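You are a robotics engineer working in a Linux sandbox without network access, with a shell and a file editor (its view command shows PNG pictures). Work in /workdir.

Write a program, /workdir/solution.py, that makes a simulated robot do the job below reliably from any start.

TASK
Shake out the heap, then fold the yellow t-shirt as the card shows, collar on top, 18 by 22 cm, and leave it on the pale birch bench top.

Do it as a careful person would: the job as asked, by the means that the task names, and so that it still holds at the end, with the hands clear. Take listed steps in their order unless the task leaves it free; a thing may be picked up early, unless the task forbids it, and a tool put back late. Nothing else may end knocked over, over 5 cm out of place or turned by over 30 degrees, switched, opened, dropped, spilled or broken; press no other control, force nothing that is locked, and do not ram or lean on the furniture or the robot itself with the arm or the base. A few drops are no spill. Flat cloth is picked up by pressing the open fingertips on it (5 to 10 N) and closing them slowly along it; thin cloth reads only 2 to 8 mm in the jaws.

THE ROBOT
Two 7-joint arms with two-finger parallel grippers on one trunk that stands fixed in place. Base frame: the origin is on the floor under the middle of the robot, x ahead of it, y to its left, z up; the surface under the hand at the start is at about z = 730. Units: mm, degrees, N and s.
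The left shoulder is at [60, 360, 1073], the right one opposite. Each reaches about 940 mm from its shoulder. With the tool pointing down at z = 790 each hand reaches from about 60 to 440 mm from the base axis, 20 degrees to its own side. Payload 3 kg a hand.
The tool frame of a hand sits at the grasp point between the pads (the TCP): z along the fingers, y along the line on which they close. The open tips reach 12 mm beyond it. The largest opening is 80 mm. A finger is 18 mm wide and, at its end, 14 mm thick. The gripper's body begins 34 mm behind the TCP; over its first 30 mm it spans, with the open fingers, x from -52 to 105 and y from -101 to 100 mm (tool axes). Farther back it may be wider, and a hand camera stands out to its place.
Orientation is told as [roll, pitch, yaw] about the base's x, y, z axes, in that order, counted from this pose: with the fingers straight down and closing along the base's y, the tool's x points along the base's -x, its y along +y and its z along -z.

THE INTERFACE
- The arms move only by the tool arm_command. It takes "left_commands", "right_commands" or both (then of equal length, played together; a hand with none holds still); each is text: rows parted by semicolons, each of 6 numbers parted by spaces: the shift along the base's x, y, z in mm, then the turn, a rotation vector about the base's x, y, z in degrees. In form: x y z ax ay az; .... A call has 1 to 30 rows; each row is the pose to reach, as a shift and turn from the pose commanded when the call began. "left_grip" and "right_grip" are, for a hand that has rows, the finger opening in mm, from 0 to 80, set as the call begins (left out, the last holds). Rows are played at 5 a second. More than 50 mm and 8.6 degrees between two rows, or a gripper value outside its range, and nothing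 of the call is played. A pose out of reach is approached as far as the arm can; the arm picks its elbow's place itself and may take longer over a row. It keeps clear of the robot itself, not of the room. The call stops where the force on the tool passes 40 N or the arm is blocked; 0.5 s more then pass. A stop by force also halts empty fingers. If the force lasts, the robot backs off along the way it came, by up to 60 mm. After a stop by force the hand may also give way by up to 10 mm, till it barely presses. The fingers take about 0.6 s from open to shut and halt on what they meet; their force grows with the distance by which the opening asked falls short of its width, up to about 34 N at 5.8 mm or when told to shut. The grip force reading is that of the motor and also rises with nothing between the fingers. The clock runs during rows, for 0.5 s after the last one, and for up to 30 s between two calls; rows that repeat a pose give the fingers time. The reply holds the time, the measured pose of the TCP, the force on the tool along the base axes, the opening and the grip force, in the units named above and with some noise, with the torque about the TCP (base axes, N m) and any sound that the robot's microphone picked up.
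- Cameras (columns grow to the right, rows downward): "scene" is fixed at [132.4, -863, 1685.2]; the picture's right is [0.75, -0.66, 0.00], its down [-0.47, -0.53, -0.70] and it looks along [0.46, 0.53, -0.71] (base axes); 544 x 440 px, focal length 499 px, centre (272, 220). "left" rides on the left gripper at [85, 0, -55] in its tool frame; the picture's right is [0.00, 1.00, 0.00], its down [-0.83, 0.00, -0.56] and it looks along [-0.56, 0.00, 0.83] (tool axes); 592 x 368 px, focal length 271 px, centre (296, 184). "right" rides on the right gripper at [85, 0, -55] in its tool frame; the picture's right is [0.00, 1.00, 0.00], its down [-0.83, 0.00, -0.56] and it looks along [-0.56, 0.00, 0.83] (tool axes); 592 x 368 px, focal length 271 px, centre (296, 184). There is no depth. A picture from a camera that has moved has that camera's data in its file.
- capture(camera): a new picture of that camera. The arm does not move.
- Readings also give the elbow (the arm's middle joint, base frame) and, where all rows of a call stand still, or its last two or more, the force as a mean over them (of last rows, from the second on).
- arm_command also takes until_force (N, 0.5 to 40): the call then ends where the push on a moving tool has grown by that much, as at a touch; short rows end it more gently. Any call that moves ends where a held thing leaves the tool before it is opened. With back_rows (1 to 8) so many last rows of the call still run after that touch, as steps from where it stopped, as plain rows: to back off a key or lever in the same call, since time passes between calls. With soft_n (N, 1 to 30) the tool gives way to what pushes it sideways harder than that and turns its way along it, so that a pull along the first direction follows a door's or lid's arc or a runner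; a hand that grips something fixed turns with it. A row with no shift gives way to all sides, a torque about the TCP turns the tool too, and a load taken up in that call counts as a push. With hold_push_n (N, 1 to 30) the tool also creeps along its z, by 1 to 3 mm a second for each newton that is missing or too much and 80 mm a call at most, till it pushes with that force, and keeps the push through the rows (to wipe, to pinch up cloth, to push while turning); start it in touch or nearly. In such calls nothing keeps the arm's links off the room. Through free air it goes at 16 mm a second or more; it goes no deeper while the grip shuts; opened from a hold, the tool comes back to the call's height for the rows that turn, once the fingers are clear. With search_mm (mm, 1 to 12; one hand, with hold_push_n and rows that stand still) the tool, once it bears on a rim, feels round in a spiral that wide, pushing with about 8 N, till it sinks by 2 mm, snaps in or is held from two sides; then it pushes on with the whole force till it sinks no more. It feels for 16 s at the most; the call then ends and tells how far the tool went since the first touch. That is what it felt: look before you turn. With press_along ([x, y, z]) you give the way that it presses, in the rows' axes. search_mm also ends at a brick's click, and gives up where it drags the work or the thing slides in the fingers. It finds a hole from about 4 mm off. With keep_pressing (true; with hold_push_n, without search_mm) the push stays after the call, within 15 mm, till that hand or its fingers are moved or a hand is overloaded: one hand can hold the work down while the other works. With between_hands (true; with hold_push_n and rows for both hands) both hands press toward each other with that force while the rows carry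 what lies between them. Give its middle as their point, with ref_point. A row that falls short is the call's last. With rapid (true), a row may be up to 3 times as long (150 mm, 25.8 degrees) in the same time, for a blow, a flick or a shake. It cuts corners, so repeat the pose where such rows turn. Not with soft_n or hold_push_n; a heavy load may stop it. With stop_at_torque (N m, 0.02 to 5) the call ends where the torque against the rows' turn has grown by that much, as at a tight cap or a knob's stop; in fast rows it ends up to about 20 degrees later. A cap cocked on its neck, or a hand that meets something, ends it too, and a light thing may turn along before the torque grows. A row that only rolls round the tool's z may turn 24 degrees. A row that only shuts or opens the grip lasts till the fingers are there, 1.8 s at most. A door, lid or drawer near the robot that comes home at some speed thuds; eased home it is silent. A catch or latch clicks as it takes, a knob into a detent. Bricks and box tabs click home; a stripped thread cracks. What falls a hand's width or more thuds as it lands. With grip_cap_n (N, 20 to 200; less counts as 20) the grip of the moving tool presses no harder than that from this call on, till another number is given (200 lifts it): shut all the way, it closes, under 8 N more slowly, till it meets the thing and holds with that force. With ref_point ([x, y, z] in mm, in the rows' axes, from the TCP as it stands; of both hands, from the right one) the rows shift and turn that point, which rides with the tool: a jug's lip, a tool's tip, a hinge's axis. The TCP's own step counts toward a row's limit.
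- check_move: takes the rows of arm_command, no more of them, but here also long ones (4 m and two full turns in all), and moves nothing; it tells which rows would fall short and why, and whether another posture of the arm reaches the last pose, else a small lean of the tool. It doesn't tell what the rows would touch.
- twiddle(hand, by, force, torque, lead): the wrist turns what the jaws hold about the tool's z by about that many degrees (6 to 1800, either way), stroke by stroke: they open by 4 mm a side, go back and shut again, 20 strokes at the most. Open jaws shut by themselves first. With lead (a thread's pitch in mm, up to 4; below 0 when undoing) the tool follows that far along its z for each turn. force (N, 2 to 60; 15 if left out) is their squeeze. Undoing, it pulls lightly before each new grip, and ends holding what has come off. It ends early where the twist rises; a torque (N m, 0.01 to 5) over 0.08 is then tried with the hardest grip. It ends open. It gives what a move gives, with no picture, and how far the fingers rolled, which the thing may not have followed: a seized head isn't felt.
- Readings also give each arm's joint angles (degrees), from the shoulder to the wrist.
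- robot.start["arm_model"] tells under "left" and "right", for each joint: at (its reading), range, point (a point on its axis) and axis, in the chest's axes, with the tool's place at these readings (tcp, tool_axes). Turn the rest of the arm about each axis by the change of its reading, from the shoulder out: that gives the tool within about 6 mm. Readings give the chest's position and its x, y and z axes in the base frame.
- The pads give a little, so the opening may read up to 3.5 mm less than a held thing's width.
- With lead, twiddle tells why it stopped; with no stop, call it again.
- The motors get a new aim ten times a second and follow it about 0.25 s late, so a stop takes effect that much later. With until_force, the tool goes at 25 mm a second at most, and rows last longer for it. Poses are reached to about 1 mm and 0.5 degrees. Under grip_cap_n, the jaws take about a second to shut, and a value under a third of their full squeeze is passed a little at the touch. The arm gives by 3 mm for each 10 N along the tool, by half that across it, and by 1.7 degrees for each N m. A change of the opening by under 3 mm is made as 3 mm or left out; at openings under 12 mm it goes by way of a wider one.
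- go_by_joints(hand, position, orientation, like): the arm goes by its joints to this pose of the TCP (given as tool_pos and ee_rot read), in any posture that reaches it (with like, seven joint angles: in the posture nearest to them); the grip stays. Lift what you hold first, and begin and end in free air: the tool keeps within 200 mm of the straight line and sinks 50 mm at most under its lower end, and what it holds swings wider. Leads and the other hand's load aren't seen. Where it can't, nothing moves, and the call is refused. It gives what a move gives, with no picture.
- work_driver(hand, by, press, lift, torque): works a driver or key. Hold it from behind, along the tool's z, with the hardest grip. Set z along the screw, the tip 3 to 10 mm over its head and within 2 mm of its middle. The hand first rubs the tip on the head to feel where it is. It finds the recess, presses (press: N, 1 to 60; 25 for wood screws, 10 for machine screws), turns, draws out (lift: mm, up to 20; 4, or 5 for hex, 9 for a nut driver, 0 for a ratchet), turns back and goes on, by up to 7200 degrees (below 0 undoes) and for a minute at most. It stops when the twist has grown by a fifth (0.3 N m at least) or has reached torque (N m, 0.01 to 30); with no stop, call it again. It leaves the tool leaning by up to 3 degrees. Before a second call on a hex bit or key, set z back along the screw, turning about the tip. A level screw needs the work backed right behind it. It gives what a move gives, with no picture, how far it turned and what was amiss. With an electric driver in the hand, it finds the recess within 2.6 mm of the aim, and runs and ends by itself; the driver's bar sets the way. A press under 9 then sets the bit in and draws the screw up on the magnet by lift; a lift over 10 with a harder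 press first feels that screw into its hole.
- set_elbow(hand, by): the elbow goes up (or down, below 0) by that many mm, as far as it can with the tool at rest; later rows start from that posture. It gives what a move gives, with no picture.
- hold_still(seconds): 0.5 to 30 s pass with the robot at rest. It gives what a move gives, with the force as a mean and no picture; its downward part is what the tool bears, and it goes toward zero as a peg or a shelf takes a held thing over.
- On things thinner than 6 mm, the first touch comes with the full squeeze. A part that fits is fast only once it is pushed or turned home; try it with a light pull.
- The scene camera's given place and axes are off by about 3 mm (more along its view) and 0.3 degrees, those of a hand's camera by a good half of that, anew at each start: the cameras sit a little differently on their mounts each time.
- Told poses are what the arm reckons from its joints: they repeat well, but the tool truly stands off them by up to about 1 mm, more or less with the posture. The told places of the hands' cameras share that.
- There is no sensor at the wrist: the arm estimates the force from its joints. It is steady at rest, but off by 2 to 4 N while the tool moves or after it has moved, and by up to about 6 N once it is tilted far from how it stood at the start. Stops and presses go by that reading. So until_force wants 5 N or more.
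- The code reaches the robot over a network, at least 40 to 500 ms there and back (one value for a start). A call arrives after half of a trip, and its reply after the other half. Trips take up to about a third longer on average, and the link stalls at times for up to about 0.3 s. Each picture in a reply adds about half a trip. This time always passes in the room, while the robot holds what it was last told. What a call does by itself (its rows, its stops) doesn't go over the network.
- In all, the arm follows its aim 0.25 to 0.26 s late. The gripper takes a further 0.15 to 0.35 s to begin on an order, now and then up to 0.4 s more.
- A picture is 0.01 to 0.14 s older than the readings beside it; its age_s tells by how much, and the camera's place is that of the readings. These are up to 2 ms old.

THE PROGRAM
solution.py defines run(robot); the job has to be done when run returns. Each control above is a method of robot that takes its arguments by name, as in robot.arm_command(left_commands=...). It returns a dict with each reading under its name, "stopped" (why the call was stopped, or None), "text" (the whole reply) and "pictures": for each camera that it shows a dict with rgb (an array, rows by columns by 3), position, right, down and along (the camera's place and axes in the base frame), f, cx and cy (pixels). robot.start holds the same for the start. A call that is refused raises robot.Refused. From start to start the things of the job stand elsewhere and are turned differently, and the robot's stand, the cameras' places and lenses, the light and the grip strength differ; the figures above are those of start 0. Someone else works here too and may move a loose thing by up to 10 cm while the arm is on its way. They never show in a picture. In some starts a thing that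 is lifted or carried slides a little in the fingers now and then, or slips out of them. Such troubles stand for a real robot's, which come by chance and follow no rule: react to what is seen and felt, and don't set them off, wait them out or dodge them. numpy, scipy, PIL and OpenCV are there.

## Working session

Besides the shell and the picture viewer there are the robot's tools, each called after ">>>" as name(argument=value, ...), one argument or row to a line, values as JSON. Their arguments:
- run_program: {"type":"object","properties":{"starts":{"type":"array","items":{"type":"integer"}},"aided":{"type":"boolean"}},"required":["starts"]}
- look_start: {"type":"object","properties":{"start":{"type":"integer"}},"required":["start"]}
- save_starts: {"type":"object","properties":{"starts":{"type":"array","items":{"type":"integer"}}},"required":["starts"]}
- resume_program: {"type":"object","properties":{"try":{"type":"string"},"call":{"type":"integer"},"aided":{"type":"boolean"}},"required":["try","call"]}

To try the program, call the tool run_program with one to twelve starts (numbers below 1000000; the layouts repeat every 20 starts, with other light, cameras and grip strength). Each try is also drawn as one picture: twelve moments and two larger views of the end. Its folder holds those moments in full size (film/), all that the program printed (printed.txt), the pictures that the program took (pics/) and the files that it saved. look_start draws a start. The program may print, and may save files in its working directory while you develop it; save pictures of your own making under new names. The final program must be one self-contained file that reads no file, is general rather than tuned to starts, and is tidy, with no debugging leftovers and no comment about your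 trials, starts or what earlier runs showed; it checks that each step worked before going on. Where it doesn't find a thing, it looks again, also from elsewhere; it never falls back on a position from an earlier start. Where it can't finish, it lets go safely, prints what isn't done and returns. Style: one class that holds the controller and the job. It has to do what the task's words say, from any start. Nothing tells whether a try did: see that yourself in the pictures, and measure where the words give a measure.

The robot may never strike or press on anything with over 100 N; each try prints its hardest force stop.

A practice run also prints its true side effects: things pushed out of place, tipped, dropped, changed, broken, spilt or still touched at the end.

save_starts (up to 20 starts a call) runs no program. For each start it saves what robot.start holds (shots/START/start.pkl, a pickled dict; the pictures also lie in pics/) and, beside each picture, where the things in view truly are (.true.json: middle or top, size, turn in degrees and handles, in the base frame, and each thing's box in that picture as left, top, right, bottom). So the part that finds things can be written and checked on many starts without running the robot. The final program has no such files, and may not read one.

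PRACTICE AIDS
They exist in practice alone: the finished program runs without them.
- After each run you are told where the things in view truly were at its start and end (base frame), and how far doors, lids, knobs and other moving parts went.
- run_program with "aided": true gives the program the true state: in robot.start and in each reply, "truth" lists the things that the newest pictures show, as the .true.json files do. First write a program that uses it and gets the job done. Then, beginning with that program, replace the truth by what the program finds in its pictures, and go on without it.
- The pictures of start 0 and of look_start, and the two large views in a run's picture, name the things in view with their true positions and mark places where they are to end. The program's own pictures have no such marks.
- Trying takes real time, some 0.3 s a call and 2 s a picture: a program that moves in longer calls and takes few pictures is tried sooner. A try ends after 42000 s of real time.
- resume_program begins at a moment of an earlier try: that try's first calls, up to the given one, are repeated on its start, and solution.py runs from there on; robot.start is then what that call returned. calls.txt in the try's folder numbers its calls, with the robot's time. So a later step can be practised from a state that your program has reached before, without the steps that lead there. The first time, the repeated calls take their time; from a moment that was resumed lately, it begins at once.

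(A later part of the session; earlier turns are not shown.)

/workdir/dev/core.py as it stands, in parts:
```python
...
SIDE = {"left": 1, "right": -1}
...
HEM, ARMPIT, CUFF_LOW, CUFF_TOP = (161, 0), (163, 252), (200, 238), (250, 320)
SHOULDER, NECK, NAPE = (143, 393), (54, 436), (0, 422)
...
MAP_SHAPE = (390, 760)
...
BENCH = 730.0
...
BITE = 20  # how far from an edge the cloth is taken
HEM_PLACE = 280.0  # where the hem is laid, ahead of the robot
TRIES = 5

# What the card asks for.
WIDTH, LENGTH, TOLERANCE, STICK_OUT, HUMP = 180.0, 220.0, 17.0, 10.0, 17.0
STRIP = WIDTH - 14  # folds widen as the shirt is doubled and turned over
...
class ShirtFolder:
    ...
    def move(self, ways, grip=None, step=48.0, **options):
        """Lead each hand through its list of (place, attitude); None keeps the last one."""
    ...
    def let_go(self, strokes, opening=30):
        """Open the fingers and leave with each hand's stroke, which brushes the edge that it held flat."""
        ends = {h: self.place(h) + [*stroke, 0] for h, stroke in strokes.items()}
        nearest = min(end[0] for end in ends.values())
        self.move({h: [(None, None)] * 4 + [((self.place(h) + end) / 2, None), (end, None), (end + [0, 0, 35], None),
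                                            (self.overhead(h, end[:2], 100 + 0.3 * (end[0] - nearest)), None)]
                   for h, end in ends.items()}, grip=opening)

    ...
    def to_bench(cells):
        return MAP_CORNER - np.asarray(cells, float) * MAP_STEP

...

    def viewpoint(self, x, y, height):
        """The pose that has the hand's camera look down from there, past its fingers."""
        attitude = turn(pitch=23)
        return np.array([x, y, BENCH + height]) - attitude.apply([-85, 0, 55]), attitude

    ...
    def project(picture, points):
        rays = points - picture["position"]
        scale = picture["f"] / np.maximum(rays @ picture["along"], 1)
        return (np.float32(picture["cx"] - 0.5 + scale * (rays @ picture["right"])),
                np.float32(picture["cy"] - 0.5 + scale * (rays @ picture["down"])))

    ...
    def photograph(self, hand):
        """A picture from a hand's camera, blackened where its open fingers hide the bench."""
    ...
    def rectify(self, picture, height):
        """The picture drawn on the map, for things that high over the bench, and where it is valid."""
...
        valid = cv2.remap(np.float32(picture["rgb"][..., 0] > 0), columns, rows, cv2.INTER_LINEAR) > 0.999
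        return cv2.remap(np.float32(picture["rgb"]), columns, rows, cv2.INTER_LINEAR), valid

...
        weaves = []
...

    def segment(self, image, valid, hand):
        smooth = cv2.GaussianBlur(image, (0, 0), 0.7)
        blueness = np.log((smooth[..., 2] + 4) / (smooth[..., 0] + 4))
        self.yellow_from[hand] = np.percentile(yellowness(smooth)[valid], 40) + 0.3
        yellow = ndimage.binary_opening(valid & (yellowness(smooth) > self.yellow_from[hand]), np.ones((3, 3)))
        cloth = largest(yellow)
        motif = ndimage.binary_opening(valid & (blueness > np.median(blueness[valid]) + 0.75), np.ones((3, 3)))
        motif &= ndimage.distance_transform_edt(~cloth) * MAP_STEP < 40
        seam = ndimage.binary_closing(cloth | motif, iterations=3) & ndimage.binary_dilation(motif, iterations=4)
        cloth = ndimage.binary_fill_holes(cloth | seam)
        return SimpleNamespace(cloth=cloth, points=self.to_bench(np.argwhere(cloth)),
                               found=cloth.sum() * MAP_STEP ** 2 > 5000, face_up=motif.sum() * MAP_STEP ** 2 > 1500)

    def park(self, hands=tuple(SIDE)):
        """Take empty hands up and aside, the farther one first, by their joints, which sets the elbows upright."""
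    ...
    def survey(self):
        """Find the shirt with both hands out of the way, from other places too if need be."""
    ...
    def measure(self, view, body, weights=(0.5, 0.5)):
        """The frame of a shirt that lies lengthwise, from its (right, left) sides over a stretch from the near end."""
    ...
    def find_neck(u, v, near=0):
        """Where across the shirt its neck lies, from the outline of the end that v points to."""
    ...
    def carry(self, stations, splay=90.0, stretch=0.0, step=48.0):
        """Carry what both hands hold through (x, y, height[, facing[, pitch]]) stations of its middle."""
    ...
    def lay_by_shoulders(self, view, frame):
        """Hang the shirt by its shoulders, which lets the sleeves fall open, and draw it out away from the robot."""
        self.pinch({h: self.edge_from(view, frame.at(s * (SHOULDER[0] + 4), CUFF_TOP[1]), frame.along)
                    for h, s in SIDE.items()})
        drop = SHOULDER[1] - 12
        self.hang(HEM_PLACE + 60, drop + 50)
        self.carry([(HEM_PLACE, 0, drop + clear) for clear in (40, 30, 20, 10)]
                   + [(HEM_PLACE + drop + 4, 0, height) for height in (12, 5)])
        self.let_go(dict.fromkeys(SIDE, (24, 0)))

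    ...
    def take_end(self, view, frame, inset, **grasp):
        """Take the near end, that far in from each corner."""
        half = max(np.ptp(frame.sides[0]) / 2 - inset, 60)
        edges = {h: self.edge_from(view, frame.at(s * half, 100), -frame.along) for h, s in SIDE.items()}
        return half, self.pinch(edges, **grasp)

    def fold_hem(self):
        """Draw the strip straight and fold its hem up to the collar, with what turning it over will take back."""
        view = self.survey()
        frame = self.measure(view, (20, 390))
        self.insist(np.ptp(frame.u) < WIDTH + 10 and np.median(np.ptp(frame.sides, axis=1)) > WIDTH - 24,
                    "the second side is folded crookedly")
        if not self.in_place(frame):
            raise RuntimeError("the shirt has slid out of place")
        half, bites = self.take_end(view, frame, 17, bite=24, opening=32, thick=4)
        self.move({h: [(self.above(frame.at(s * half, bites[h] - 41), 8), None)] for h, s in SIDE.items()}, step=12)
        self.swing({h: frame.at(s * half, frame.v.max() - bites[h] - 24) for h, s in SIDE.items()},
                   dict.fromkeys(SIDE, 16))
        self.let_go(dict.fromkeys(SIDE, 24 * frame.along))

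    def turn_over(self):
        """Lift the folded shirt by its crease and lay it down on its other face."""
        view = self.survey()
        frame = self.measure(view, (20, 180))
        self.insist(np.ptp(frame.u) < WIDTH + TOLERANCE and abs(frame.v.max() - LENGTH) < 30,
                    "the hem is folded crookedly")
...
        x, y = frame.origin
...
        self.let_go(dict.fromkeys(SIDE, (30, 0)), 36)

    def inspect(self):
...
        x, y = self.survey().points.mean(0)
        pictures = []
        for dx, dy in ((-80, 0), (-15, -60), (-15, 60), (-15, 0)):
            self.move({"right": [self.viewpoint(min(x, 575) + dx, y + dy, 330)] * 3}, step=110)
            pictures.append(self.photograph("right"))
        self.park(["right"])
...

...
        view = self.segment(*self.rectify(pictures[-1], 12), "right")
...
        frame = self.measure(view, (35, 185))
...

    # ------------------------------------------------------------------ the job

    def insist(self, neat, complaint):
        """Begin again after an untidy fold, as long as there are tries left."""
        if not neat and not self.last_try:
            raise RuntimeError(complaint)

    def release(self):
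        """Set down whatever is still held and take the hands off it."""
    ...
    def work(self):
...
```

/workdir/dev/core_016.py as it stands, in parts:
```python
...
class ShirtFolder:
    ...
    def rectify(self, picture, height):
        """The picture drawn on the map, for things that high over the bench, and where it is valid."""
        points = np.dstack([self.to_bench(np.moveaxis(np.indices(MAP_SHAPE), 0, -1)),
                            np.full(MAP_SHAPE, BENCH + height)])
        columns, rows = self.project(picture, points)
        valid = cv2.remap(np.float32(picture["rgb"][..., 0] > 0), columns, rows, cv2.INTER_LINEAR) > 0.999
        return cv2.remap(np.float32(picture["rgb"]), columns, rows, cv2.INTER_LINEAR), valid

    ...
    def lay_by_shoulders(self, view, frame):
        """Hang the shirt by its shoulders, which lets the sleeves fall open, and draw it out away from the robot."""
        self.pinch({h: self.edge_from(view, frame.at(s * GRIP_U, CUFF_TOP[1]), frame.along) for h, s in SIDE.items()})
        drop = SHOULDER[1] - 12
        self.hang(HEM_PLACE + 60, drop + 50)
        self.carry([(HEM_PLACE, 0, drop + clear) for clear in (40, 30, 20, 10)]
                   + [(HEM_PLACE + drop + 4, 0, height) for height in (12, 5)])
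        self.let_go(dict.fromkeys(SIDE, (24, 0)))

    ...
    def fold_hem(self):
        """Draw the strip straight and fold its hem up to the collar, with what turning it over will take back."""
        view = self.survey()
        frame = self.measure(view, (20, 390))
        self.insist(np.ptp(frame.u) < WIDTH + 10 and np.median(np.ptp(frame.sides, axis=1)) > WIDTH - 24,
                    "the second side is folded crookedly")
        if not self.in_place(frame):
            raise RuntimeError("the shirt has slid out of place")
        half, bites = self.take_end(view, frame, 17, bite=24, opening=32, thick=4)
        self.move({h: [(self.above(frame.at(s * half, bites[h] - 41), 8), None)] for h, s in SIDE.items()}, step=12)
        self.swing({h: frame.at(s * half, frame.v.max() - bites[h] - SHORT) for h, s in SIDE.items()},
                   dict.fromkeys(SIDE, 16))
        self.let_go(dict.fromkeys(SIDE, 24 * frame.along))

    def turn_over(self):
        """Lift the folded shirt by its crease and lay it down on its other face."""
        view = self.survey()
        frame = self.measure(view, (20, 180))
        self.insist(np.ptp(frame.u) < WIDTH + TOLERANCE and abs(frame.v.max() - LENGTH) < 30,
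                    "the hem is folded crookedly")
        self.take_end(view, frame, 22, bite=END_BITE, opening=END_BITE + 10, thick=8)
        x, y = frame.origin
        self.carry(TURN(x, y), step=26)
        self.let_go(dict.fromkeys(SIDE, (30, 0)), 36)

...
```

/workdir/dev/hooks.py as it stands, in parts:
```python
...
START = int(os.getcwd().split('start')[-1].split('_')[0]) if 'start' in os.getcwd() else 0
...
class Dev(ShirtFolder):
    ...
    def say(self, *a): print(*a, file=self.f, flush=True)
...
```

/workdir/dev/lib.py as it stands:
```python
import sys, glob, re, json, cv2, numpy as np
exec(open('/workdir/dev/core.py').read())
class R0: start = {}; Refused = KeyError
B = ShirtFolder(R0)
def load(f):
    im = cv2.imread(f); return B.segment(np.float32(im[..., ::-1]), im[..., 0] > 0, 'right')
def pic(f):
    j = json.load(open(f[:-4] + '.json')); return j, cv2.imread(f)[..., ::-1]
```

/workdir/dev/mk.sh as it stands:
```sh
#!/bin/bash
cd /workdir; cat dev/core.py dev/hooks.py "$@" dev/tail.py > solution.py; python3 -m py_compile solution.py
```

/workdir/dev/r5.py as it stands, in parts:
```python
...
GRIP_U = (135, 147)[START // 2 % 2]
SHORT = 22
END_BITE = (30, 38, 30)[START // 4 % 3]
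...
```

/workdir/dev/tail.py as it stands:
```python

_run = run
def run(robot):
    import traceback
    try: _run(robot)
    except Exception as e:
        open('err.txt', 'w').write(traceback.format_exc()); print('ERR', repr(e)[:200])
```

```bash
cd /workdir; cp dev/core.py dev/core_016.py; python3 - <<'E'
s=open('dev/core.py').read()
s=s.replace('''HEM_PLACE = 280.0  # where the hem is laid, ahead of the robot
''','''HEM_PLACE = 280.0  # where the hem is laid, ahead of the robot
TRIES = 5
''')
s=s.replace('frame.at(s * GRIP_U, CUFF_TOP[1]), frame.along) for h, s in SIDE.items()})','frame.at(s * (SHOULDER[0] + 4), CUFF_TOP[1]), frame.along)\n                    for h, s in SIDE.items()})')
s=s.replace('- bites[h] - SHORT)','- bites[h] - 24)')
a=s.index('        self.take_end(view, frame, 22, bite=END_BITE'); b=s.index('    # ------------------------------------------------------------------ the job')
s=s[:a]+'''        self.take_end(view, frame, 22, bite=30, opening=40, thick=8)
        x, y = frame.origin
        self.carry([(x, y, 10), (x - 40, 0, 70), (340, 0, 160), (345, 0, 188), (385, 0, 192), (440, 0, 180, 0, 10),
                    (505, 0, 136, 0, 24), (550, 0, 78, 0, 24), (570, 0, 30, 0, 24), (572, 0, 14, 0, 24)], step=26)
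        self.let_go(dict.fromkeys(SIDE, (30, 0)), 36)

    def inspect(self):
        """Hold the folded shirt against the card, with a margin as long as there are tries left."""
        x, y = self.survey().points.mean(0)
        pictures = []
        for dx, dy in ((-80, 0), (-15, -60), (-15, 60), (-15, 0)):
            self.move({"right": [self.viewpoint(min(x, 575) + dx, y + dy, 330)] * 3}, step=110)
            pictures.append(self.photograph("right"))
        self.park(["right"])
        for fault, share in self.faults(pictures).items():
            if share > (1 if self.last_try else 0.8):
                raise RuntimeError(fault)

    def faults(self, pictures):
        """What is amiss with the folded shirt, each as a share of what the card allows."""
        view = self.segment(*self.rectify(pictures[-1], 12), "right")
        if not view.face_up:
            raise RuntimeError("the front is not on top")
        frame = self.measure(view, (35, 185))
        heights = self.relief(pictures, ndimage.binary_erosion(view.cloth, iterations=6))
        return {"the width is off": abs(np.ptp(frame.u) - WIDTH) / TOLERANCE,
                "the length is off": abs(np.ptp(frame.v) - LENGTH) / TOLERANCE,
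                "the collar is off the middle": abs(self.find_neck(frame.u, -frame.v)) / TOLERANCE,
                "an edge sticks out": abs([frame.u.min(), frame.u.max()] - np.median(frame.sides, 0)).max() / STICK_OUT,
                "there is a hump": (heights.max() - np.median(heights)) / HUMP}

'''+s[b:]
s=s.replace('''    def segment(self, image, valid, hand):''','''    def relief(self, pictures, area):
        """The heights in an area of the map: those at which the weave looks alike in all the pictures."""
        weaves = []
        for picture in pictures:
            grey = np.log(np.float32(picture["rgb"][..., :2]).mean(2) + 8)
            detail = cv2.GaussianBlur(grey, (0, 0), 0.8) - cv2.GaussianBlur(grey, (0, 0), 4)
            weaves.append(detail / np.sqrt(cv2.GaussianBlur(detail ** 2, (0, 0), 4) + 1e-4))
        window = ndimage.find_objects(np.uint8(area))[0]
        heights = np.arange(0.0, 64.0)
        unlike = [cv2.GaussianBlur(np.var([cv2.remap(weave, *self.project(picture, points), cv2.INTER_CUBIC)
                                           for picture, weave in zip(pictures, weaves)], axis=0), (0, 0), 5)
                  for points in (self.map_points(height)[window] for height in heights)]
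        return ndimage.median_filter(heights[np.argmin(unlike, 0)], 15)[area[window]]

    def segment(self, image, valid, hand):''')
s=s.replace('''        points = np.dstack([self.to_bench(np.moveaxis(np.indices(MAP_SHAPE), 0, -1)),
                            np.full(MAP_SHAPE, BENCH + height)])
        columns, rows = self.project(picture, points)
''','''        columns, rows = self.project(picture, self.map_points(height))
''')
s=s.replace('''    def viewpoint(self, x, y, height):''','''    def map_points(self, height):
        return np.dstack([self.to_bench(np.moveaxis(np.indices(MAP_SHAPE), 0, -1)), np.full(MAP_SHAPE, BENCH + height)])

    def viewpoint(self, x, y, height):''')
open('dev/core.py','w').write(s)
E
cat > dev/faults.py <<'E'
exec(open('/workdir/dev/lib.py').read())
import time
def P(f):
    j, rgb = pic(f); return dict({k: np.array(v) for k, v in j.items()}, rgb=np.maximum(rgb, 1))
for d in sys.argv[1:]:
    ps = [P(f) for f in sorted(glob.glob(d + '/pics/*right.png'))[-4:]]
    t=time.time(); F = B.faults(ps); t=time.time()-t
    view = B.segment(*B.rectify(ps[-1], 12), 'right'); fr = B.measure(view, (35, 185))
    h = B.relief(ps, ndimage.binary_erosion(view.cloth, iterations=6))
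    top = re.findall(r'top (\d+)', open(d + '/log.txt').read()) if glob.glob(d + '/log.txt') else []
    print(d[5:], f'{np.ptp(fr.u):.0f}x{np.ptp(fr.v):.0f}', np.round(list(F.values()), 2), 'med/max', np.median(h), h.max(), 'true', int(top[-1]) - 730 if top else '', f'{t:.1f}s')
E
python3 dev/faults.py runs/016_start*
```

```text
016_start60 206x223 [1.55 0.19 0.88 0.91 0.47] med/max 23.0 31.0 true 33 0.4s
016_start61 188x221 [0.46 0.05 0.94 0.57 0.65] med/max 25.0 36.0 true 37 0.4s
016_start62 174x210 [0.37 0.61 0.47 0.24 0.94] med/max 28.0 44.0 true 43 0.3s
016_start63 184x226 [0.25 0.32 0.65 0.37 0.35] med/max 28.0 34.0 true 33 0.4s
016_start64 199x219 [1.13 0.06 1.12 0.9  0.76] med/max 21.0 34.0 true 36 0.4s
016_start65 191x218 [0.66 0.11 0.53 0.87 0.76] med/max 21.0 34.0 true 30 0.4s
016_start66 185x219 [0.29 0.08 0.24 0.77 0.53] med/max 34.0 43.0 true 36 0.4s
016_start67 185x227 [0.27 0.42 0.88 0.69 0.65] med/max 23.0 34.0 true 38 0.4s
016_start68 192x228 [0.68 0.46 0.76 0.6  0.41] med/max 25.0 32.0 true 33 0.4s
016_start69 188x217 [0.45 0.15 0.29 0.63 0.71] med/max 24.0 36.0 true 33 0.4s
016_start70 171x218 [0.52 0.1  0.06 0.26 0.53] med/max 27.0 36.0 true 35 0.3s
016_start71 177x215 [0.15 0.27 0.12 0.39 0.53] med/max 27.0 36.0 true 37 0.3s
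```

```bash
cd /workdir; cat > dev/hemgap.py <<'E'
import sys,re,json,numpy as np
for d in sys.argv[1:]:
    L=open(d+'/log.txt').read().split('\n'); out=[]
    for i,l in enumerate(L):
        if l.startswith(('  PACK','  DONE')):
            k=max(j for j in range(i) if L[j].startswith('  LOOK'))
            m=re.search(r'top (\S+) open \S+ (\[\[.*?\]\]) (\[.*?\]) C (\[\[.*?\]\])',L[k])
            oc,neck,C=[np.array(json.loads(m.group(g))) for g in (2,3,4)]
            s=1 if 'PACK' in l else -1
            out.append(f"{l[2:6]} L{l.split()[2]} own-neck {((oc-neck)[:,0]*s).astype(int).tolist()} y {(oc-neck)[:,1].astype(int).tolist()}")
    print(d[5:], *out)
E
python3 dev/hemgap.py runs/016_start*; grep -m3 -B1 "FLAT" runs/016_start63/log.txt | cut -c1-220
```

```text
016_start60 PACK L222 own-neck [26, 27, -98, -90] y [-11, 40, -65, 71] DONE L216 own-neck [-3, -7, -79, -87] y [-47, 86, -62, 64]
016_start61 PACK L221 own-neck [28, 11, -94, -102] y [-31, 45, -64, 76] DONE L213 own-neck [6, -20, -84, -95] y [-74, 34, -64, 71]
016_start62 PACK L227 own-neck [34, 26, -92, -95] y [-20, 21, -61, 73] DONE L205 own-neck [-35, -18, -73, -82] y [-36, 5, -64, 68]
016_start63 PACK L225 own-neck [30, 30, -97, -99] y [-40, 12, -55, 74] DONE L218 own-neck [-16, -12, -94, -107] y [-68, 17, -66, 65]
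016_start64 PACK L223 own-neck [13, 25, -98, -87] y [-26, 21, -64, 68] DONE L212 own-neck [-6, -4, -82, -93] y [-70, 29, -77, 57]
016_start65 PACK L229 own-neck [45, 19, -91, -96] y [-36, 32, -62, 68] DONE L213 own-neck [14, 4, -77, -102] y [-69, 25, -73, 59]
016_start66 PACK L229 own-neck [38, 6, -97, -96] y [-34, 51, -61, 67] DONE L213 own-neck [-5, -17, -89, -115] y [-37, 47, -67, 66]
016_start67 PACK L222 own-neck [33, 11, -83, -103] y [-17, 53, -65, 73] DONE L218 own-neck [-9, -10, -77, -119] y [-44, 49, -59, 75]
016_start68 PACK L222 own-neck [25, 27, -100, -90] y [-17, 19, -61, 76] DONE L219 own-neck [-1, 3, -90, -92] y [-58, 31, -65, 69]
016_start69 PACK L216 own-neck [26, 26, -98, -92] y [-25, 17, -62, 65] DONE L210 own-neck [5, 5, -75, -70] y [-56, 48, -51, 55]
016_start70 PACK L224 own-neck [29, 28, -100, -98] y [-17, 25, -60, 48] DONE L212 own-neck [-9, -5, -89, -97] y [-18, 24, -57, 52]
016_start71 PACK L225 own-neck [38, 25, -101, -98] y [-28, 3, -69, 64] DONE L210 own-neck [-7, -11, -98, -104] y [-38, 19, -59, 65]
  FIT 99 0.043 0.043 motif False
  FLAT L 440 w [321 323 323 323 323] u -234 247 [274.   3.] 2.5 o098.png
--
  FIT 113 0.043 0.043 motif False
  FLAT L 436 w [324 324 324 324 326] u -248 249 [284. -13.] 1.6 o112.png
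```

```bash
cd /workdir; cat > dev/hemgap.py <<'E'
import sys,re,json,numpy as np
for d in sys.argv[1:]:
    L=open(d+'/log.txt').read().split('\n'); out=[]
    for i,l in enumerate(L):
        if l.startswith(('  PACK','  DONE','  STRIP')):
            k=max(j for j in range(i) if L[j].startswith('  LOOK'))
            m=re.search(r'top (\S+) open \S+ (\[\[.*?\]\]) (\[.*?\]) C (\[\[.*?\]\])',L[k])
            oc,neck,C=[np.array(json.loads(m.group(g))) for g in (2,3,4)]
            n=int(l.split()[2]); x0=float(re.findall(r'\[\s*(\d+)\.',l)[0]); hem=oc[:2,0].mean()
            if 'STRIP' in l: out.append(f"\n   strip hem->neck {neck[0]-hem:.0f} tips {x0+n-neck[0]:.0f}")
            elif 'PACK' in l: out.append(f"| pack hem {hem-x0:.0f} neck {neck[0]-x0:.0f} sum {hem+neck[0]-2*x0:.0f}")
            else: out.append(f"| done hem {x0+n-hem:.0f} neck {x0+n-neck[0]:.0f} sum {2*(x0+n)-hem-neck[0]:.0f} far {x0+n:.0f} top {float(m.group(1))-730:.0f}")
    print(d[5:], *out)
E
python3 dev/hemgap.py runs/016_start* | paste - -
```

```text
016_start60 	   strip hem->neck 424 tips 11 | pack hem 218 neck 191 sum 408 | done hem 206 neck 211 sum 417 far 658 top 33
016_start61 	   strip hem->neck 420 tips 10 | pack hem 210 neck 191 sum 402 | done hem 198 neck 205 sum 403 far 604 top 37
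016_start62 	   strip hem->neck 419 tips 9 | pack hem 219 neck 189 sum 408 | done hem 162 neck 189 sum 352 far 616 top 43
016_start63 	   strip hem->neck 423 tips 8 | pack hem 223 neck 193 sum 416 | done hem 200 neck 214 sum 414 far 609 top 33
016_start64 	   strip hem->neck 422 tips 5 | pack hem 220 neck 201 sum 421 | done hem 202 neck 207 sum 409 far 652 top 36
016_start65 	   strip hem->neck 416 tips 11 | pack hem 219 neck 187 sum 406 | done hem 214 neck 205 sum 419 far 613 top 30
016_start66 	   strip hem->neck 422 tips 13 | pack hem 209 neck 187 sum 396 | done hem 195 neck 206 sum 401 far 629 top 36
016_start67 	   strip hem->neck 418 tips 14 | pack hem 213 neck 191 sum 404 | done hem 202 neck 212 sum 414 far 618 top 38
016_start68 	   strip hem->neck 420 tips 8 | pack hem 217 neck 191 sum 408 | done hem 209 neck 208 sum 417 far 652 top 33
016_start69 	   strip hem->neck 422 tips 11 | pack hem 216 neck 190 sum 406 | done hem 212 neck 207 sum 419 far 612 top 33
016_start70 	   strip hem->neck 421 tips 14 | pack hem 216 neck 187 sum 402 | done hem 196 neck 203 sum 399 far 626 top 35
016_start71 	   strip hem->neck 424 tips 10 | pack hem 222 neck 190 sum 412 | done hem 197 neck 206 sum 403 far 611 top 37
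```

```bash
cd /workdir; python3 - <<'E'
s=open('dev/core.py').read()
s=s.replace('- bites[h] - 24)','- bites[h] - 18)')
s=s.replace('(340, 0, 160), (345, 0, 188), (385, 0, 192), (440, 0, 180, 0, 10),','(340, 0, 163), (345, 0, 192), (385, 0, 196), (440, 0, 183, 0, 10),')
s=s.replace('(505, 0, 136, 0, 24), (550, 0, 78, 0, 24), (570, 0, 30, 0, 24), (572, 0, 14, 0, 24)','(507, 0, 138, 0, 24), (553, 0, 78, 0, 24), (574, 0, 30, 0, 24), (576, 0, 14, 0, 24)')
s=s.replace('abs(np.ptp(frame.v) - LENGTH) / TOLERANCE','abs(np.ptp(np.percentile(frame.v, [0.2, 99.8])) - LENGTH) / TOLERANCE')
open('dev/core.py','w').write(s)
E
cat > dev/r6.py <<'E'

class Test(Dev):
    done = False
    def once(self, *cases):
        if START % 12 in cases and not self.done:
            self.done = True; raise RuntimeError('test')
    def faults(self, pictures):
        F = super().faults(pictures); self.say('  FINAL', np.round(list(F.values()), 2)); self.once(0, 4, 8); return F
    def insist(self, neat, complaint):
        super().insist(neat, complaint)
        self.once(*{'first': (6,), 'second': (1, 5), 'hem': (10,)}[complaint.split()[1]])
    def hang(self, x, height, *a, **k):
        super().hang(x, height, *a, **k)
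        self.once(*((2,) if x < 400 else (9,) if x == 748 else ()))
def run(robot):
    Test(robot).work()
E
dev/mk.sh dev/r6.py; python3 dev/faults.py runs/016_start6[1237] runs/016_start71; head -30 dev/mock.py
```

```text
016_start61 188x221 [0.46 0.4  0.94 0.57 0.65] med/max 25.0 36.0 true 37 0.6s
016_start62 174x210 [0.37 0.84 0.47 0.24 0.94] med/max 28.0 44.0 true 43 0.4s
016_start63 184x226 [0.25 0.01 0.65 0.37 0.35] med/max 28.0 34.0 true 33 0.4s
016_start67 185x227 [0.27 0.04 0.88 0.69 0.65] med/max 23.0 34.0 true 38 0.4s
016_start71 177x215 [0.15 0.6  0.12 0.39 0.53] med/max 27.0 36.0 true 37 0.4s
import sys, os, runpy, numpy as np, inspect
from scipy.spatial.transform import Rotation as R
SIDE={'left':1,'right':-1}
U=lambda v:v/np.linalg.norm(v)
def skel(h,p,r):
    S=np.array([60,360*SIDE[h],1073.]); z=r.apply([0,0,-1.]); top=p-207*z; f=top-S
    for _ in range(25):
        W=top-88*U(f-z*(f@z)); d=W-S; D=np.linalg.norm(d); e=d/D; up=U(np.array([0,0,1.])-e*e[2])
        a=(326.6**2-392.8**2+D*D)/(2*D); E=S+a*e+np.sqrt(max(326.6**2-a*a,0))*up
        g=U(W-E); n=U(up-g*(up@g)); f=0.5*U(f)+0.5*(g*np.cos(.2116)-n*np.sin(.2116))
    K=W-384*U(f)
    seg=lambda a,b,rad:[(*(a+(b-a)*k),rad) for k in np.linspace(0,1,12)]
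    y=r.apply([0,1.,0]); x=r.apply([-1.,0,0])
    pts=seg(S,E,65)+seg(E,K,65)+seg(K,W,65)+seg(W,top,50)+seg(top-30*z,p-100*z,48)+seg(p-70*z+75*y,p-70*z-75*y,30)+seg(p-60*z,p-55*z+85*x,22)+seg(p-40*z,p,14)
    return np.array(pts),E,D
def clear(P):
    a,b=[skel(h,*P[h])[0] for h in SIDE]
    d=np.linalg.norm(a[:,None,:3]-b[None,:,:3],axis=2)-a[:,None,3]-b[None,:,3]
    i,j=np.unravel_index(d.argmin(),d.shape); N='upper elbow fore wrist flange hand cam finger'.split()
    return round(d.min()),N[i//12],N[j//12]
class Robot:
    class Refused(Exception): pass
    def __init__(s):
        s.P={'left':(np.array([553,367,1000.]),R.identity()),'right':(np.array([547,-102,1067.]),R.identity())}; s.w={'left':80,'right':80}; s.t=0; s.F=0; s.n=0; s.start=s.st()
    def st(s):
        d=dict(t=round(s.t,1),stopped=None,text='',pictures={})
        for h,(p,r) in s.P.items():
            d.update({h+'_tool_pos':p.tolist(),h+'_ee_rot':r.as_euler('xyz',degrees=True).tolist(),h+'_width':s.w[h],h+'_wrist_force':[0,0,s.F],h+'_joint angles':[0]*7,h+'_elbow':skel(h,p,r)[1].tolist()})
        return d
    def hold_still(s,seconds): s.n+=1; return s.st()
```

>>> run_program(
  starts=[72,73,74,75,76,77,78,79,80,81,82,83],
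  aided=true,
)

```text
start 72: the program ran to its end; ended at 980 s after 460 calls; force stops 0; side effects: none; picture: runs/017_start72/film.png
truly, at the start (base frame, mm): pale birch bench top top [650.0, -30.0, 730.0], turned -90.0 degrees; yellow t-shirt middle [493.0, -81.0, 762.0], its own corners (two of the hem, then the upper outer ends) [[414.0, -85.0, 731.0], [486.0, -76.0, 731.0], [542.0, -179.0, 731.0], [438.0, -4.0, 731.0]], the middle of its top edge [577.0, -103.0, 735.0], 20% lying open; folding card middle [903.0, -97.0, 863.0], turned -83.0 degrees
truly, at the end (base frame, mm): pale birch bench top top [650.0, -30.0, 730.0], turned -90.0 degrees; yellow t-shirt middle [506.0, -2.0, 743.0], its own corners (two of the hem, then the upper outer ends) [[399.0, -32.0, 736.0], [399.0, 22.0, 738.0], [481.0, -68.0, 746.0], [492.0, 65.0, 740.0]], the middle of its top edge [397.0, -1.0, 743.0], 25% lying open; handle of the big window middle [244.0, 619.0, 1177.0], turned to 0.0 degrees (shut 0.0, open 90.0)
truly, parts that move: sash of the big window turns from 0 (shut) to 80 (open) degrees: 0 at the start, 0 to 0 on the way, 0 at the end; handle of the big window turns from 0 (shut) to 90 (open) degrees: 0 at the start, 0 to 0 on the way, 0 at the end
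Beginning again: test.
solution.py:37: RuntimeWarning: invalid value encountered in divide
  return np.asarray(v, float) / np.linalg.norm(v)
Looking again: the arms would come too close to each other.
The shirt is folded as the card shows.

start 73: the program ran to its end; ended at 1343 s after 661 calls; force stops 0; side effects: none; picture: runs/017_start73/film.png
truly, at the start (base frame, mm): pale birch bench top top [650.0, -30.0, 730.0], turned -90.0 degrees; yellow t-shirt middle [493.0, -81.0, 762.0], its own corners (two of the hem, then the upper outer ends) [[414.0, -86.0, 731.0], [486.0, -77.0, 731.0], [542.0, -179.0, 731.0], [438.0, -4.0, 731.0]], the middle of its top edge [577.0, -103.0, 735.0], 20% lying open
truly, at the end (base frame, mm): pale birch bench top top [650.0, -30.0, 730.0], turned -90.0 degrees; yellow t-shirt middle [514.0, 3.0, 743.0], its own corners (two of the hem, then the upper outer ends) [[416.0, -32.0, 732.0], [413.0, 40.0, 737.0], [498.0, -60.0, 748.0], [502.0, 63.0, 739.0]], the middle of its top edge [402.0, 10.0, 732.0], 25% lying open
truly, parts that move: sash of the big window turns from 0 (shut) to 80 (open) degrees: 0 at the start, 0 to 0 on the way, 0 at the end
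Beginning again: test.
Beginning again: there is a hump.
Looking again: the arms would come too close to each other.
solution.py:37: RuntimeWarning: invalid value encountered in divide
  return np.asarray(v, float) / np.linalg.norm(v)
The shirt is folded as the card shows.

start 74: the program ran to its end; ended at 541 s after 233 calls; force stops 0; side effects: none; picture: runs/017_start74/film.png
truly, at the start (base frame, mm): pale birch bench top top [650.0, -30.0, 730.0], turned -90.0 degrees; yellow t-shirt middle [487.0, -99.0, 762.0], its own corners (two of the hem, then the upper outer ends) [[566.0, -95.0, 731.0], [494.0, -104.0, 731.0], [438.0, -1.0, 731.0], [542.0, -176.0, 731.0]], the middle of its top edge [403.0, -77.0, 735.0], 21% lying open; folding card middle [910.0, -81.0, 863.0], turned -91.0 degrees
truly, at the end (base frame, mm): pale birch bench top top [650.0, -30.0, 730.0], turned -90.0 degrees; yellow t-shirt middle [514.0, 0.0, 743.0], its own corners (two of the hem, then the upper outer ends) [[407.0, -33.0, 732.0], [408.0, 21.0, 739.0], [494.0, -62.0, 744.0], [514.0, 64.0, 739.0]], the middle of its top edge [396.0, 10.0, 740.0], 25% lying open
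Looking again: test.
The shirt is folded as the card shows.

start 75: the program ran to its end; ended at 300 s after 148 calls; force stops 0; side effects: none; picture: runs/017_start75/film.png
truly, at the start (base frame, mm): pale birch bench top top [650.0, -30.0, 730.0], turned -90.0 degrees; yellow t-shirt middle [487.0, -99.0, 762.0], its own corners (two of the hem, then the upper outer ends) [[566.0, -95.0, 731.0], [494.0, -104.0, 731.0], [438.0, -1.0, 731.0], [542.0, -176.0, 731.0]], the middle of its top edge [403.0, -77.0, 735.0], 21% lying open; folding card middle [924.0, -129.0, 863.0], turned -88.0 degrees; handle of the big window middle [244.0, 619.0, 1177.0], turned to 0.0 degrees (shut 0.0, open 90.0)
truly, at the end (base frame, mm): pale birch bench top top [650.0, -30.0, 730.0], turned -90.0 degrees; yellow t-shirt middle [510.0, 2.0, 743.0], its own corners (two of the hem, then the upper outer ends) [[409.0, -48.0, 732.0], [408.0, 26.0, 747.0], [487.0, -61.0, 749.0], [510.0, 76.0, 739.0]], the middle of its top edge [399.0, 3.0, 738.0], 25% lying open; handle of the big window middle [244.0, 619.0, 1177.0], turned to 0.0 degrees (shut 0.0, open 90.0)
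truly, parts that move: handle of the big window turns from 0 (shut) to 90 (open) degrees: 0 at the start, 0 to 0 on the way, 0 at the end
The shirt is folded as the card shows.

start 76: the program ran to its end; ended at 876 s after 405 calls; force stops 0; side effects: none; picture: runs/017_start76/film.png
truly, at the start (base frame, mm): pale birch bench top top [650.0, -30.0, 730.0], turned -90.0 degrees; yellow t-shirt middle [487.0, -99.0, 762.0], its own corners (two of the hem, then the upper outer ends) [[566.0, -95.0, 731.0], [494.0, -104.0, 731.0], [438.0, -1.0, 731.0], [542.0, -176.0, 731.0]], the middle of its top edge [403.0, -77.0, 735.0], 21% lying open; folding card middle [910.0, -149.0, 863.0], turned -95.0 degrees; handle of the big window middle [244.0, 619.0, 1177.0], turned to 0.0 degrees (shut 0.0, open 90.0)
truly, at the end (base frame, mm): pale birch bench top top [650.0, -30.0, 730.0], turned -90.0 degrees; yellow t-shirt middle [511.0, 2.0, 743.0], its own corners (two of the hem, then the upper outer ends) [[408.0, -48.0, 734.0], [413.0, 38.0, 736.0], [477.0, -57.0, 747.0], [501.0, 63.0, 742.0]], the middle of its top edge [394.0, 4.0, 732.0], 26% lying open; handle of the big window middle [244.0, 619.0, 1177.0], turned to 0.0 degrees (shut 0.0, open 90.0)
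truly, parts that move: handle of the big window turns from 0 (shut) to 90 (open) degrees: 0 at the start, 0 to 0 on the way, 0 at the end; sash of the big window turns from 0 (shut) to 80 (open) degrees: 0 at the start, 0 to 0 on the way, 0 at the end
Beginning again: test.
Looking again: the arms would come too close to each other.
The shirt is folded as the card shows.

start 77: the program ran to its end; ended at 647 s after 295 calls; force stops 0; side effects: none; picture: runs/017_start77/film.png
truly, at the start (base frame, mm): pale birch bench top top [650.0, -30.0, 730.0], turned -90.0 degrees; yellow t-shirt middle [487.0, -99.0, 762.0], its own corners (two of the hem, then the upper outer ends) [[566.0, -95.0, 731.0], [494.0, -104.0, 731.0], [438.0, -1.0, 731.0], [542.0, -176.0, 731.0]], the middle of its top edge [403.0, -77.0, 735.0], 21% lying open; folding card middle [916.0, -122.0, 863.0], turned -89.0 degrees
truly, at the end (base frame, mm): pale birch bench top top [650.0, -30.0, 730.0], turned -90.0 degrees; yellow t-shirt middle [517.0, -2.0, 743.0], its own corners (two of the hem, then the upper outer ends) [[407.0, -43.0, 735.0], [411.0, 25.0, 743.0], [496.0, -69.0, 745.0], [515.0, 63.0, 739.0]], the middle of its top edge [403.0, 0.0, 735.0], 24% lying open
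truly, parts that move: sash of the big window turns from 0 (shut) to 80 (open) degrees: 0 at the start, 0 to 0 on the way, 0 at the end
Beginning again: test.
The shirt is folded as the card shows.

start 78: the program ran to its end; ended at 1254 s after 572 calls; force stops 0; side effects: none; picture: runs/017_start78/film.png
truly, at the start (base frame, mm): pale birch bench top top [650.0, -30.0, 730.0], turned -90.0 degrees; yellow t-shirt middle [493.0, -81.0, 762.0], its own corners (two of the hem, then the upper outer ends) [[414.0, -86.0, 731.0], [486.0, -77.0, 731.0], [542.0, -179.0, 731.0], [438.0, -4.0, 731.0]], the middle of its top edge [577.0, -103.0, 735.0], 20% lying open; folding card middle [913.0, -140.0, 863.0], turned -91.0 degrees; handle of the big window middle [244.0, 619.0, 1177.0], turned to 0.0 degrees (shut 0.0, open 90.0)
truly, at the end (base frame, mm): pale birch bench top top [650.0, -30.0, 730.0], turned -90.0 degrees; yellow t-shirt middle [518.0, 9.0, 743.0], its own corners (two of the hem, then the upper outer ends) [[414.0, -22.0, 732.0], [407.0, 45.0, 738.0], [499.0, -52.0, 743.0], [536.0, 91.0, 737.0]], the middle of its top edge [407.0, 20.0, 741.0], 23% lying open
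truly, parts that move: handle of the big window turns from 0 (shut) to 90 (open) degrees: 0 at the start, 0 to 0 on the way, 0 at the end; sash of the big window turns from 0 (shut) to 80 (open) degrees: 0 at the start, 0 to 0 on the way, 0 at the end
Beginning again: test.
Beginning again: the collar is off the middle.
Looking again: the arms would come too close to each other.
The shirt is folded as the card shows.

start 79: the program ran to its end; ended at 1156 s after 605 calls; force stops 0; side effects: none; picture: runs/017_start79/film.png
truly, at the start (base frame, mm): pale birch bench top top [650.0, -30.0, 730.0], turned -90.0 degrees; yellow t-shirt middle [487.0, -99.0, 762.0], its own corners (two of the hem, then the upper outer ends) [[566.0, -95.0, 731.0], [494.0, -104.0, 731.0], [438.0, -1.0, 731.0], [542.0, -176.0, 731.0]], the middle of its top edge [403.0, -77.0, 735.0], 21% lying open; folding card middle [903.0, -44.0, 863.0], turned -90.0 degrees; handle of the big window middle [244.0, 619.0, 1177.0], turned to 0.0 degrees (shut 0.0, open 90.0)
truly, at the end (base frame, mm): pale birch bench top top [650.0, -30.0, 730.0], turned -90.0 degrees; yellow t-shirt middle [510.0, 2.0, 743.0], its own corners (two of the hem, then the upper outer ends) [[407.0, -39.0, 738.0], [407.0, 33.0, 734.0], [491.0, -63.0, 753.0], [495.0, 64.0, 739.0]], the middle of its top edge [399.0, 7.0, 734.0], 25% lying open; handle of the big window middle [244.0, 619.0, 1177.0], turned to 0.0 degrees (shut 0.0, open 90.0)
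truly, parts that move: handle of the big window turns from 0 (shut) to 90 (open) degrees: 0 at the start, 0 to 0 on the way, 0 at the end; sash of the big window turns from 0 (shut) to 80 (open) degrees: 0 at the start, 0 to 0 on the way, 0 at the end
Beginning again: there is a hump.
Looking again: the arms would come too close to each other.
Looking again: the left hand holds no cloth.
Beginning again: the shirt would not lie open.
The shirt is folded as the card shows.

start 80: the program ran to its end; ended at 1269 s after 606 calls; force stops 0; side effects: none; picture: runs/017_start80/film.png
truly, at the start (base frame, mm): pale birch bench top top [650.0, -30.0, 730.0], turned -90.0 degrees; yellow t-shirt middle [487.0, -99.0, 762.0], its own corners (two of the hem, then the upper outer ends) [[566.0, -95.0, 731.0], [494.0, -104.0, 731.0], [438.0, -1.0, 731.0], [542.0, -176.0, 731.0]], the middle of its top edge [403.0, -77.0, 735.0], 21% lying open; folding card middle [905.0, -131.0, 863.0], turned -84.0 degrees
truly, at the end (base frame, mm): pale birch bench top top [650.0, -30.0, 730.0], turned -90.0 degrees; yellow t-shirt middle [507.0, 2.0, 742.0], its own corners (two of the hem, then the upper outer ends) [[405.0, -39.0, 736.0], [408.0, 36.0, 737.0], [473.0, -59.0, 752.0], [479.0, 53.0, 739.0]], the middle of its top edge [396.0, 7.0, 732.0], 26% lying open
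truly, parts that move: sash of the big window turns from 0 (shut) to 80 (open) degrees: 0 at the start, 0 to 0 on the way, 0 at the end
Beginning again: test.
Looking again: the arms would come too close to each other.
Beginning again: the collar is off the middle.
The shirt is folded as the card shows.

start 81: the program ran to its end; ended at 519 s after 259 calls; force stops 0; side effects: none; picture: runs/017_start81/film.png
truly, at the start (base frame, mm): pale birch bench top top [650.0, -30.0, 730.0], turned -90.0 degrees; yellow t-shirt middle [487.0, -99.0, 762.0], its own corners (two of the hem, then the upper outer ends) [[566.0, -95.0, 731.0], [494.0, -104.0, 731.0], [438.0, -1.0, 731.0], [542.0, -176.0, 731.0]], the middle of its top edge [403.0, -77.0, 735.0], 21% lying open; folding card middle [902.0, -67.0, 863.0], turned -99.0 degrees; handle of the big window middle [244.0, 619.0, 1177.0], turned to 0.0 degrees (shut 0.0, open 90.0)
truly, at the end (base frame, mm): pale birch bench top top [650.0, -30.0, 730.0], turned -90.0 degrees; yellow t-shirt middle [514.0, -1.0, 742.0], its own corners (two of the hem, then the upper outer ends) [[402.0, -30.0, 738.0], [401.0, 38.0, 736.0], [503.0, -71.0, 744.0], [499.0, 62.0, 739.0]], the middle of its top edge [402.0, -9.0, 739.0], 25% lying open; handle of the big window middle [244.0, 619.0, 1177.0], turned to 0.0 degrees (shut 0.0, open 90.0)
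truly, parts that move: handle of the big window turns from 0 (shut) to 90 (open) degrees: 0 at the start, 0 to 0 on the way, 0 at the end
Looking again: test.
Looking again: a move was stopped: stopped in row 4 (right hand): the held thing left the tool; the commanded pose is now the measured one.
The shirt is folded as the card shows.

start 82: the program ran to its end; ended at 730 s after 380 calls; force stops 0; side effects: none; picture: runs/017_start82/film.png
truly, at the start (base frame, mm): pale birch bench top top [650.0, -30.0, 730.0], turned -90.0 degrees; yellow t-shirt middle [487.0, -99.0, 762.0], its own corners (two of the hem, then the upper outer ends) [[566.0, -95.0, 731.0], [494.0, -104.0, 731.0], [438.0, -1.0, 731.0], [542.0, -176.0, 731.0]], the middle of its top edge [403.0, -77.0, 735.0], 21% lying open
truly, at the end (base frame, mm): pale birch bench top top [650.0, -30.0, 730.0], turned -90.0 degrees; yellow t-shirt middle [512.0, 6.0, 744.0], its own corners (two of the hem, then the upper outer ends) [[405.0, -21.0, 735.0], [406.0, 46.0, 735.0], [478.0, -56.0, 750.0], [503.0, 74.0, 739.0]], the middle of its top edge [403.0, 14.0, 735.0], 25% lying open; handle of the big window middle [244.0, 619.0, 1177.0], turned to 0.0 degrees (shut 0.0, open 90.0)
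truly, parts that move: handle of the big window turns from 0 (shut) to 90 (open) degrees: 0 at the start, 0 to 0 on the way, 0 at the end; sash of the big window turns from 0 (shut) to 80 (open) degrees: 0 at the start, 0 to 0 on the way, 0 at the end
solution.py:37: RuntimeWarning: invalid value encountered in divide
  return np.asarray(v, float) / np.linalg.norm(v)
Beginning again: test.
The shirt is folded as the card shows.

start 83: the program ran to its end; ended at 342 s after 179 calls; force stops 0; side effects: none; picture: runs/017_start83/film.png
truly, at the start (base frame, mm): pale birch bench top top [650.0, -30.0, 730.0], turned -90.0 degrees; yellow t-shirt middle [493.0, -81.0, 762.0], its own corners (two of the hem, then the upper outer ends) [[414.0, -86.0, 731.0], [486.0, -77.0, 731.0], [542.0, -179.0, 731.0], [438.0, -4.0, 731.0]], the middle of its top edge [577.0, -103.0, 735.0], 20% lying open
truly, at the end (base frame, mm): pale birch bench top top [650.0, -30.0, 730.0], turned -90.0 degrees; yellow t-shirt middle [503.0, -1.0, 743.0], its own corners (two of the hem, then the upper outer ends) [[406.0, -20.0, 732.0], [420.0, 27.0, 731.0], [499.0, -65.0, 752.0], [481.0, 70.0, 741.0]], the middle of its top edge [397.0, -2.0, 745.0], 24% lying open; handle of the big window middle [244.0, 619.0, 1177.0], turned to 0.0 degrees (shut 0.0, open 90.0)
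truly, parts that move: handle of the big window turns from 0 (shut) to 90 (open) degrees: 0 at the start, 0 to 0 on the way, 0 at the end
The shirt is folded as the card shows.
```

```bash
cd /workdir; python3 dev/faults.py runs/017_start*; for d in runs/017_start*; do echo "== $d"; grep -h -E "^  (FINAL|MISHAP)" $d/log.txt | cut -c3-80; done; python3 dev/stereo.py runs/017_start* | cut -c1-50
```

```text
017_start72 181x219 [0.08 0.4  0.18 0.71 0.47] med/max 26.0 34.0 true 34 0.5s
017_start73 180x217 [0.   0.42 0.24 0.38 0.53] med/max 25.0 34.0 true 35 0.5s
017_start74 180x220 [0.02 0.21 0.53 0.42 0.47] med/max 26.0 34.0 true 34 0.5s
017_start75 185x220 [0.26 0.31 0.18 0.71 0.41] med/max 24.0 31.0 true 34 0.4s
017_start76 186x223 [0.34 0.16 0.24 0.7  0.41] med/max 22.0 29.0 true 33 0.4s
017_start77 175x218 [0.27 0.41 0.18 0.6  0.53] med/max 23.0 32.0 true 33 0.4s
017_start78 181x221 [0.08 0.27 0.59 0.76 0.59] med/max 30.0 40.0 true 36 0.5s
017_start79 178x216 [0.11 0.55 0.12 0.42 0.53] med/max 29.0 38.0 true 33 0.4s
017_start80 183x221 [0.2  0.29 0.12 0.2  0.53] med/max 23.0 32.0 true 34 0.4s
017_start81 179x221 [0.04 0.3  0.24 0.46 0.59] med/max 27.0 37.0 true 36 0.4s
017_start82 177x216 [0.17 0.6  0.06 0.24 0.41] med/max 23.0 30.0 true 34 0.4s
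017_start83 178x218 [0.15 0.53 0.12 0.36 0.76] med/max 29.0 42.0 true 38 0.4s
== runs/017_start72
FINAL [0.37 0.15 0.12 0.55 0.41]
MISHAP 256 test
MISHAP 277 the arms would come too close to each other
FINAL [0.   0.4  0.18 0.7  0.47]
== runs/017_start73
MISHAP 163 test
FINAL [0.08 0.41 0.35 0.3  0.82]
MISHAP 462 there is a hump
MISHAP 481 the arms would come too close to each other
FINAL [0.06 0.46 0.29 0.39 0.53]
== runs/017_start74
MISHAP 77 test
FINAL [0.05 0.21 0.53 0.42 0.47]
== runs/017_start75
FINAL [0.17 0.43 0.18 0.69 0.41]
== runs/017_start76
FINAL [0.08 0.59 0.   0.66 0.29]
MISHAP 203 test
MISHAP 223 the arms would come too close to each other
FINAL [0.34 0.19 0.24 0.7  0.41]
== runs/017_start77
MISHAP 112 test
FINAL [0.28 0.48 0.18 0.57 0.53]
== runs/017_start78
MISHAP 162 test
FINAL [0.72 0.07 0.88 1.17 0.59]
MISHAP 367 the collar is off the middle
MISHAP 387 the arms would come too close to each other
FINAL [0.08 0.28 0.59 0.78 0.59]
== runs/017_start79
FINAL [0.24 0.16 0.47 0.3  0.88]
MISHAP 148 there is a hump
MISHAP 168 the arms would come too close to each other
MISHAP 434 the left hand holds no cloth
MISHAP 516 the shirt would not lie open
FINAL [0.12 0.64 0.18 0.42 0.53]
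== runs/017_start80
FINAL [0.48 0.2  0.29 0.27 1.06]
MISHAP 221 test
MISHAP 241 the arms would come too close to each other
FINAL [0.11 0.21 1.06 0.36 0.35]
MISHAP 416 the collar is off the middle
FINAL [0.11 0.31 0.18 0.18 0.53]
== runs/017_start81
MISHAP 53 test
MISHAP 70 a move was stopped: stopped in row 4 (right hand): the held thing le
FINAL [0.05 0.31 0.24 0.48 0.59]
== runs/017_start82
MISHAP 169 test
FINAL [0.17 0.61 0.06 0.28 0.41]
== runs/017_start83
FINAL [0.16 0.54 0.12 0.4  0.76]
017_start72 rect 181x223 fill 0.93 bench 2 z10/50/
017_start73 rect 184x225 fill 0.91 bench 0 z10/50/
017_start74 rect 180x225 fill 0.93 bench 1 z10/50/
017_start75 rect 189x225 fill 0.88 bench -1 z10/50
017_start76 rect 190x230 fill 0.88 bench -2 z10/50
017_start77 rect 180x226 fill 0.90 bench 0 z10/50/
017_start78 rect 179x226 fill 0.90 bench 5 z10/50/
017_start79 rect 180x221 fill 0.92 bench 4 z10/50/
017_start80 rect 184x228 fill 0.93 bench -1 z10/50
017_start81 rect 183x228 fill 0.90 bench 2 z10/50/
017_start82 rect 182x222 fill 0.91 bench -2 z10/50
017_start83 rect 176x220 fill 0.94 bench 4 z10/50/
```

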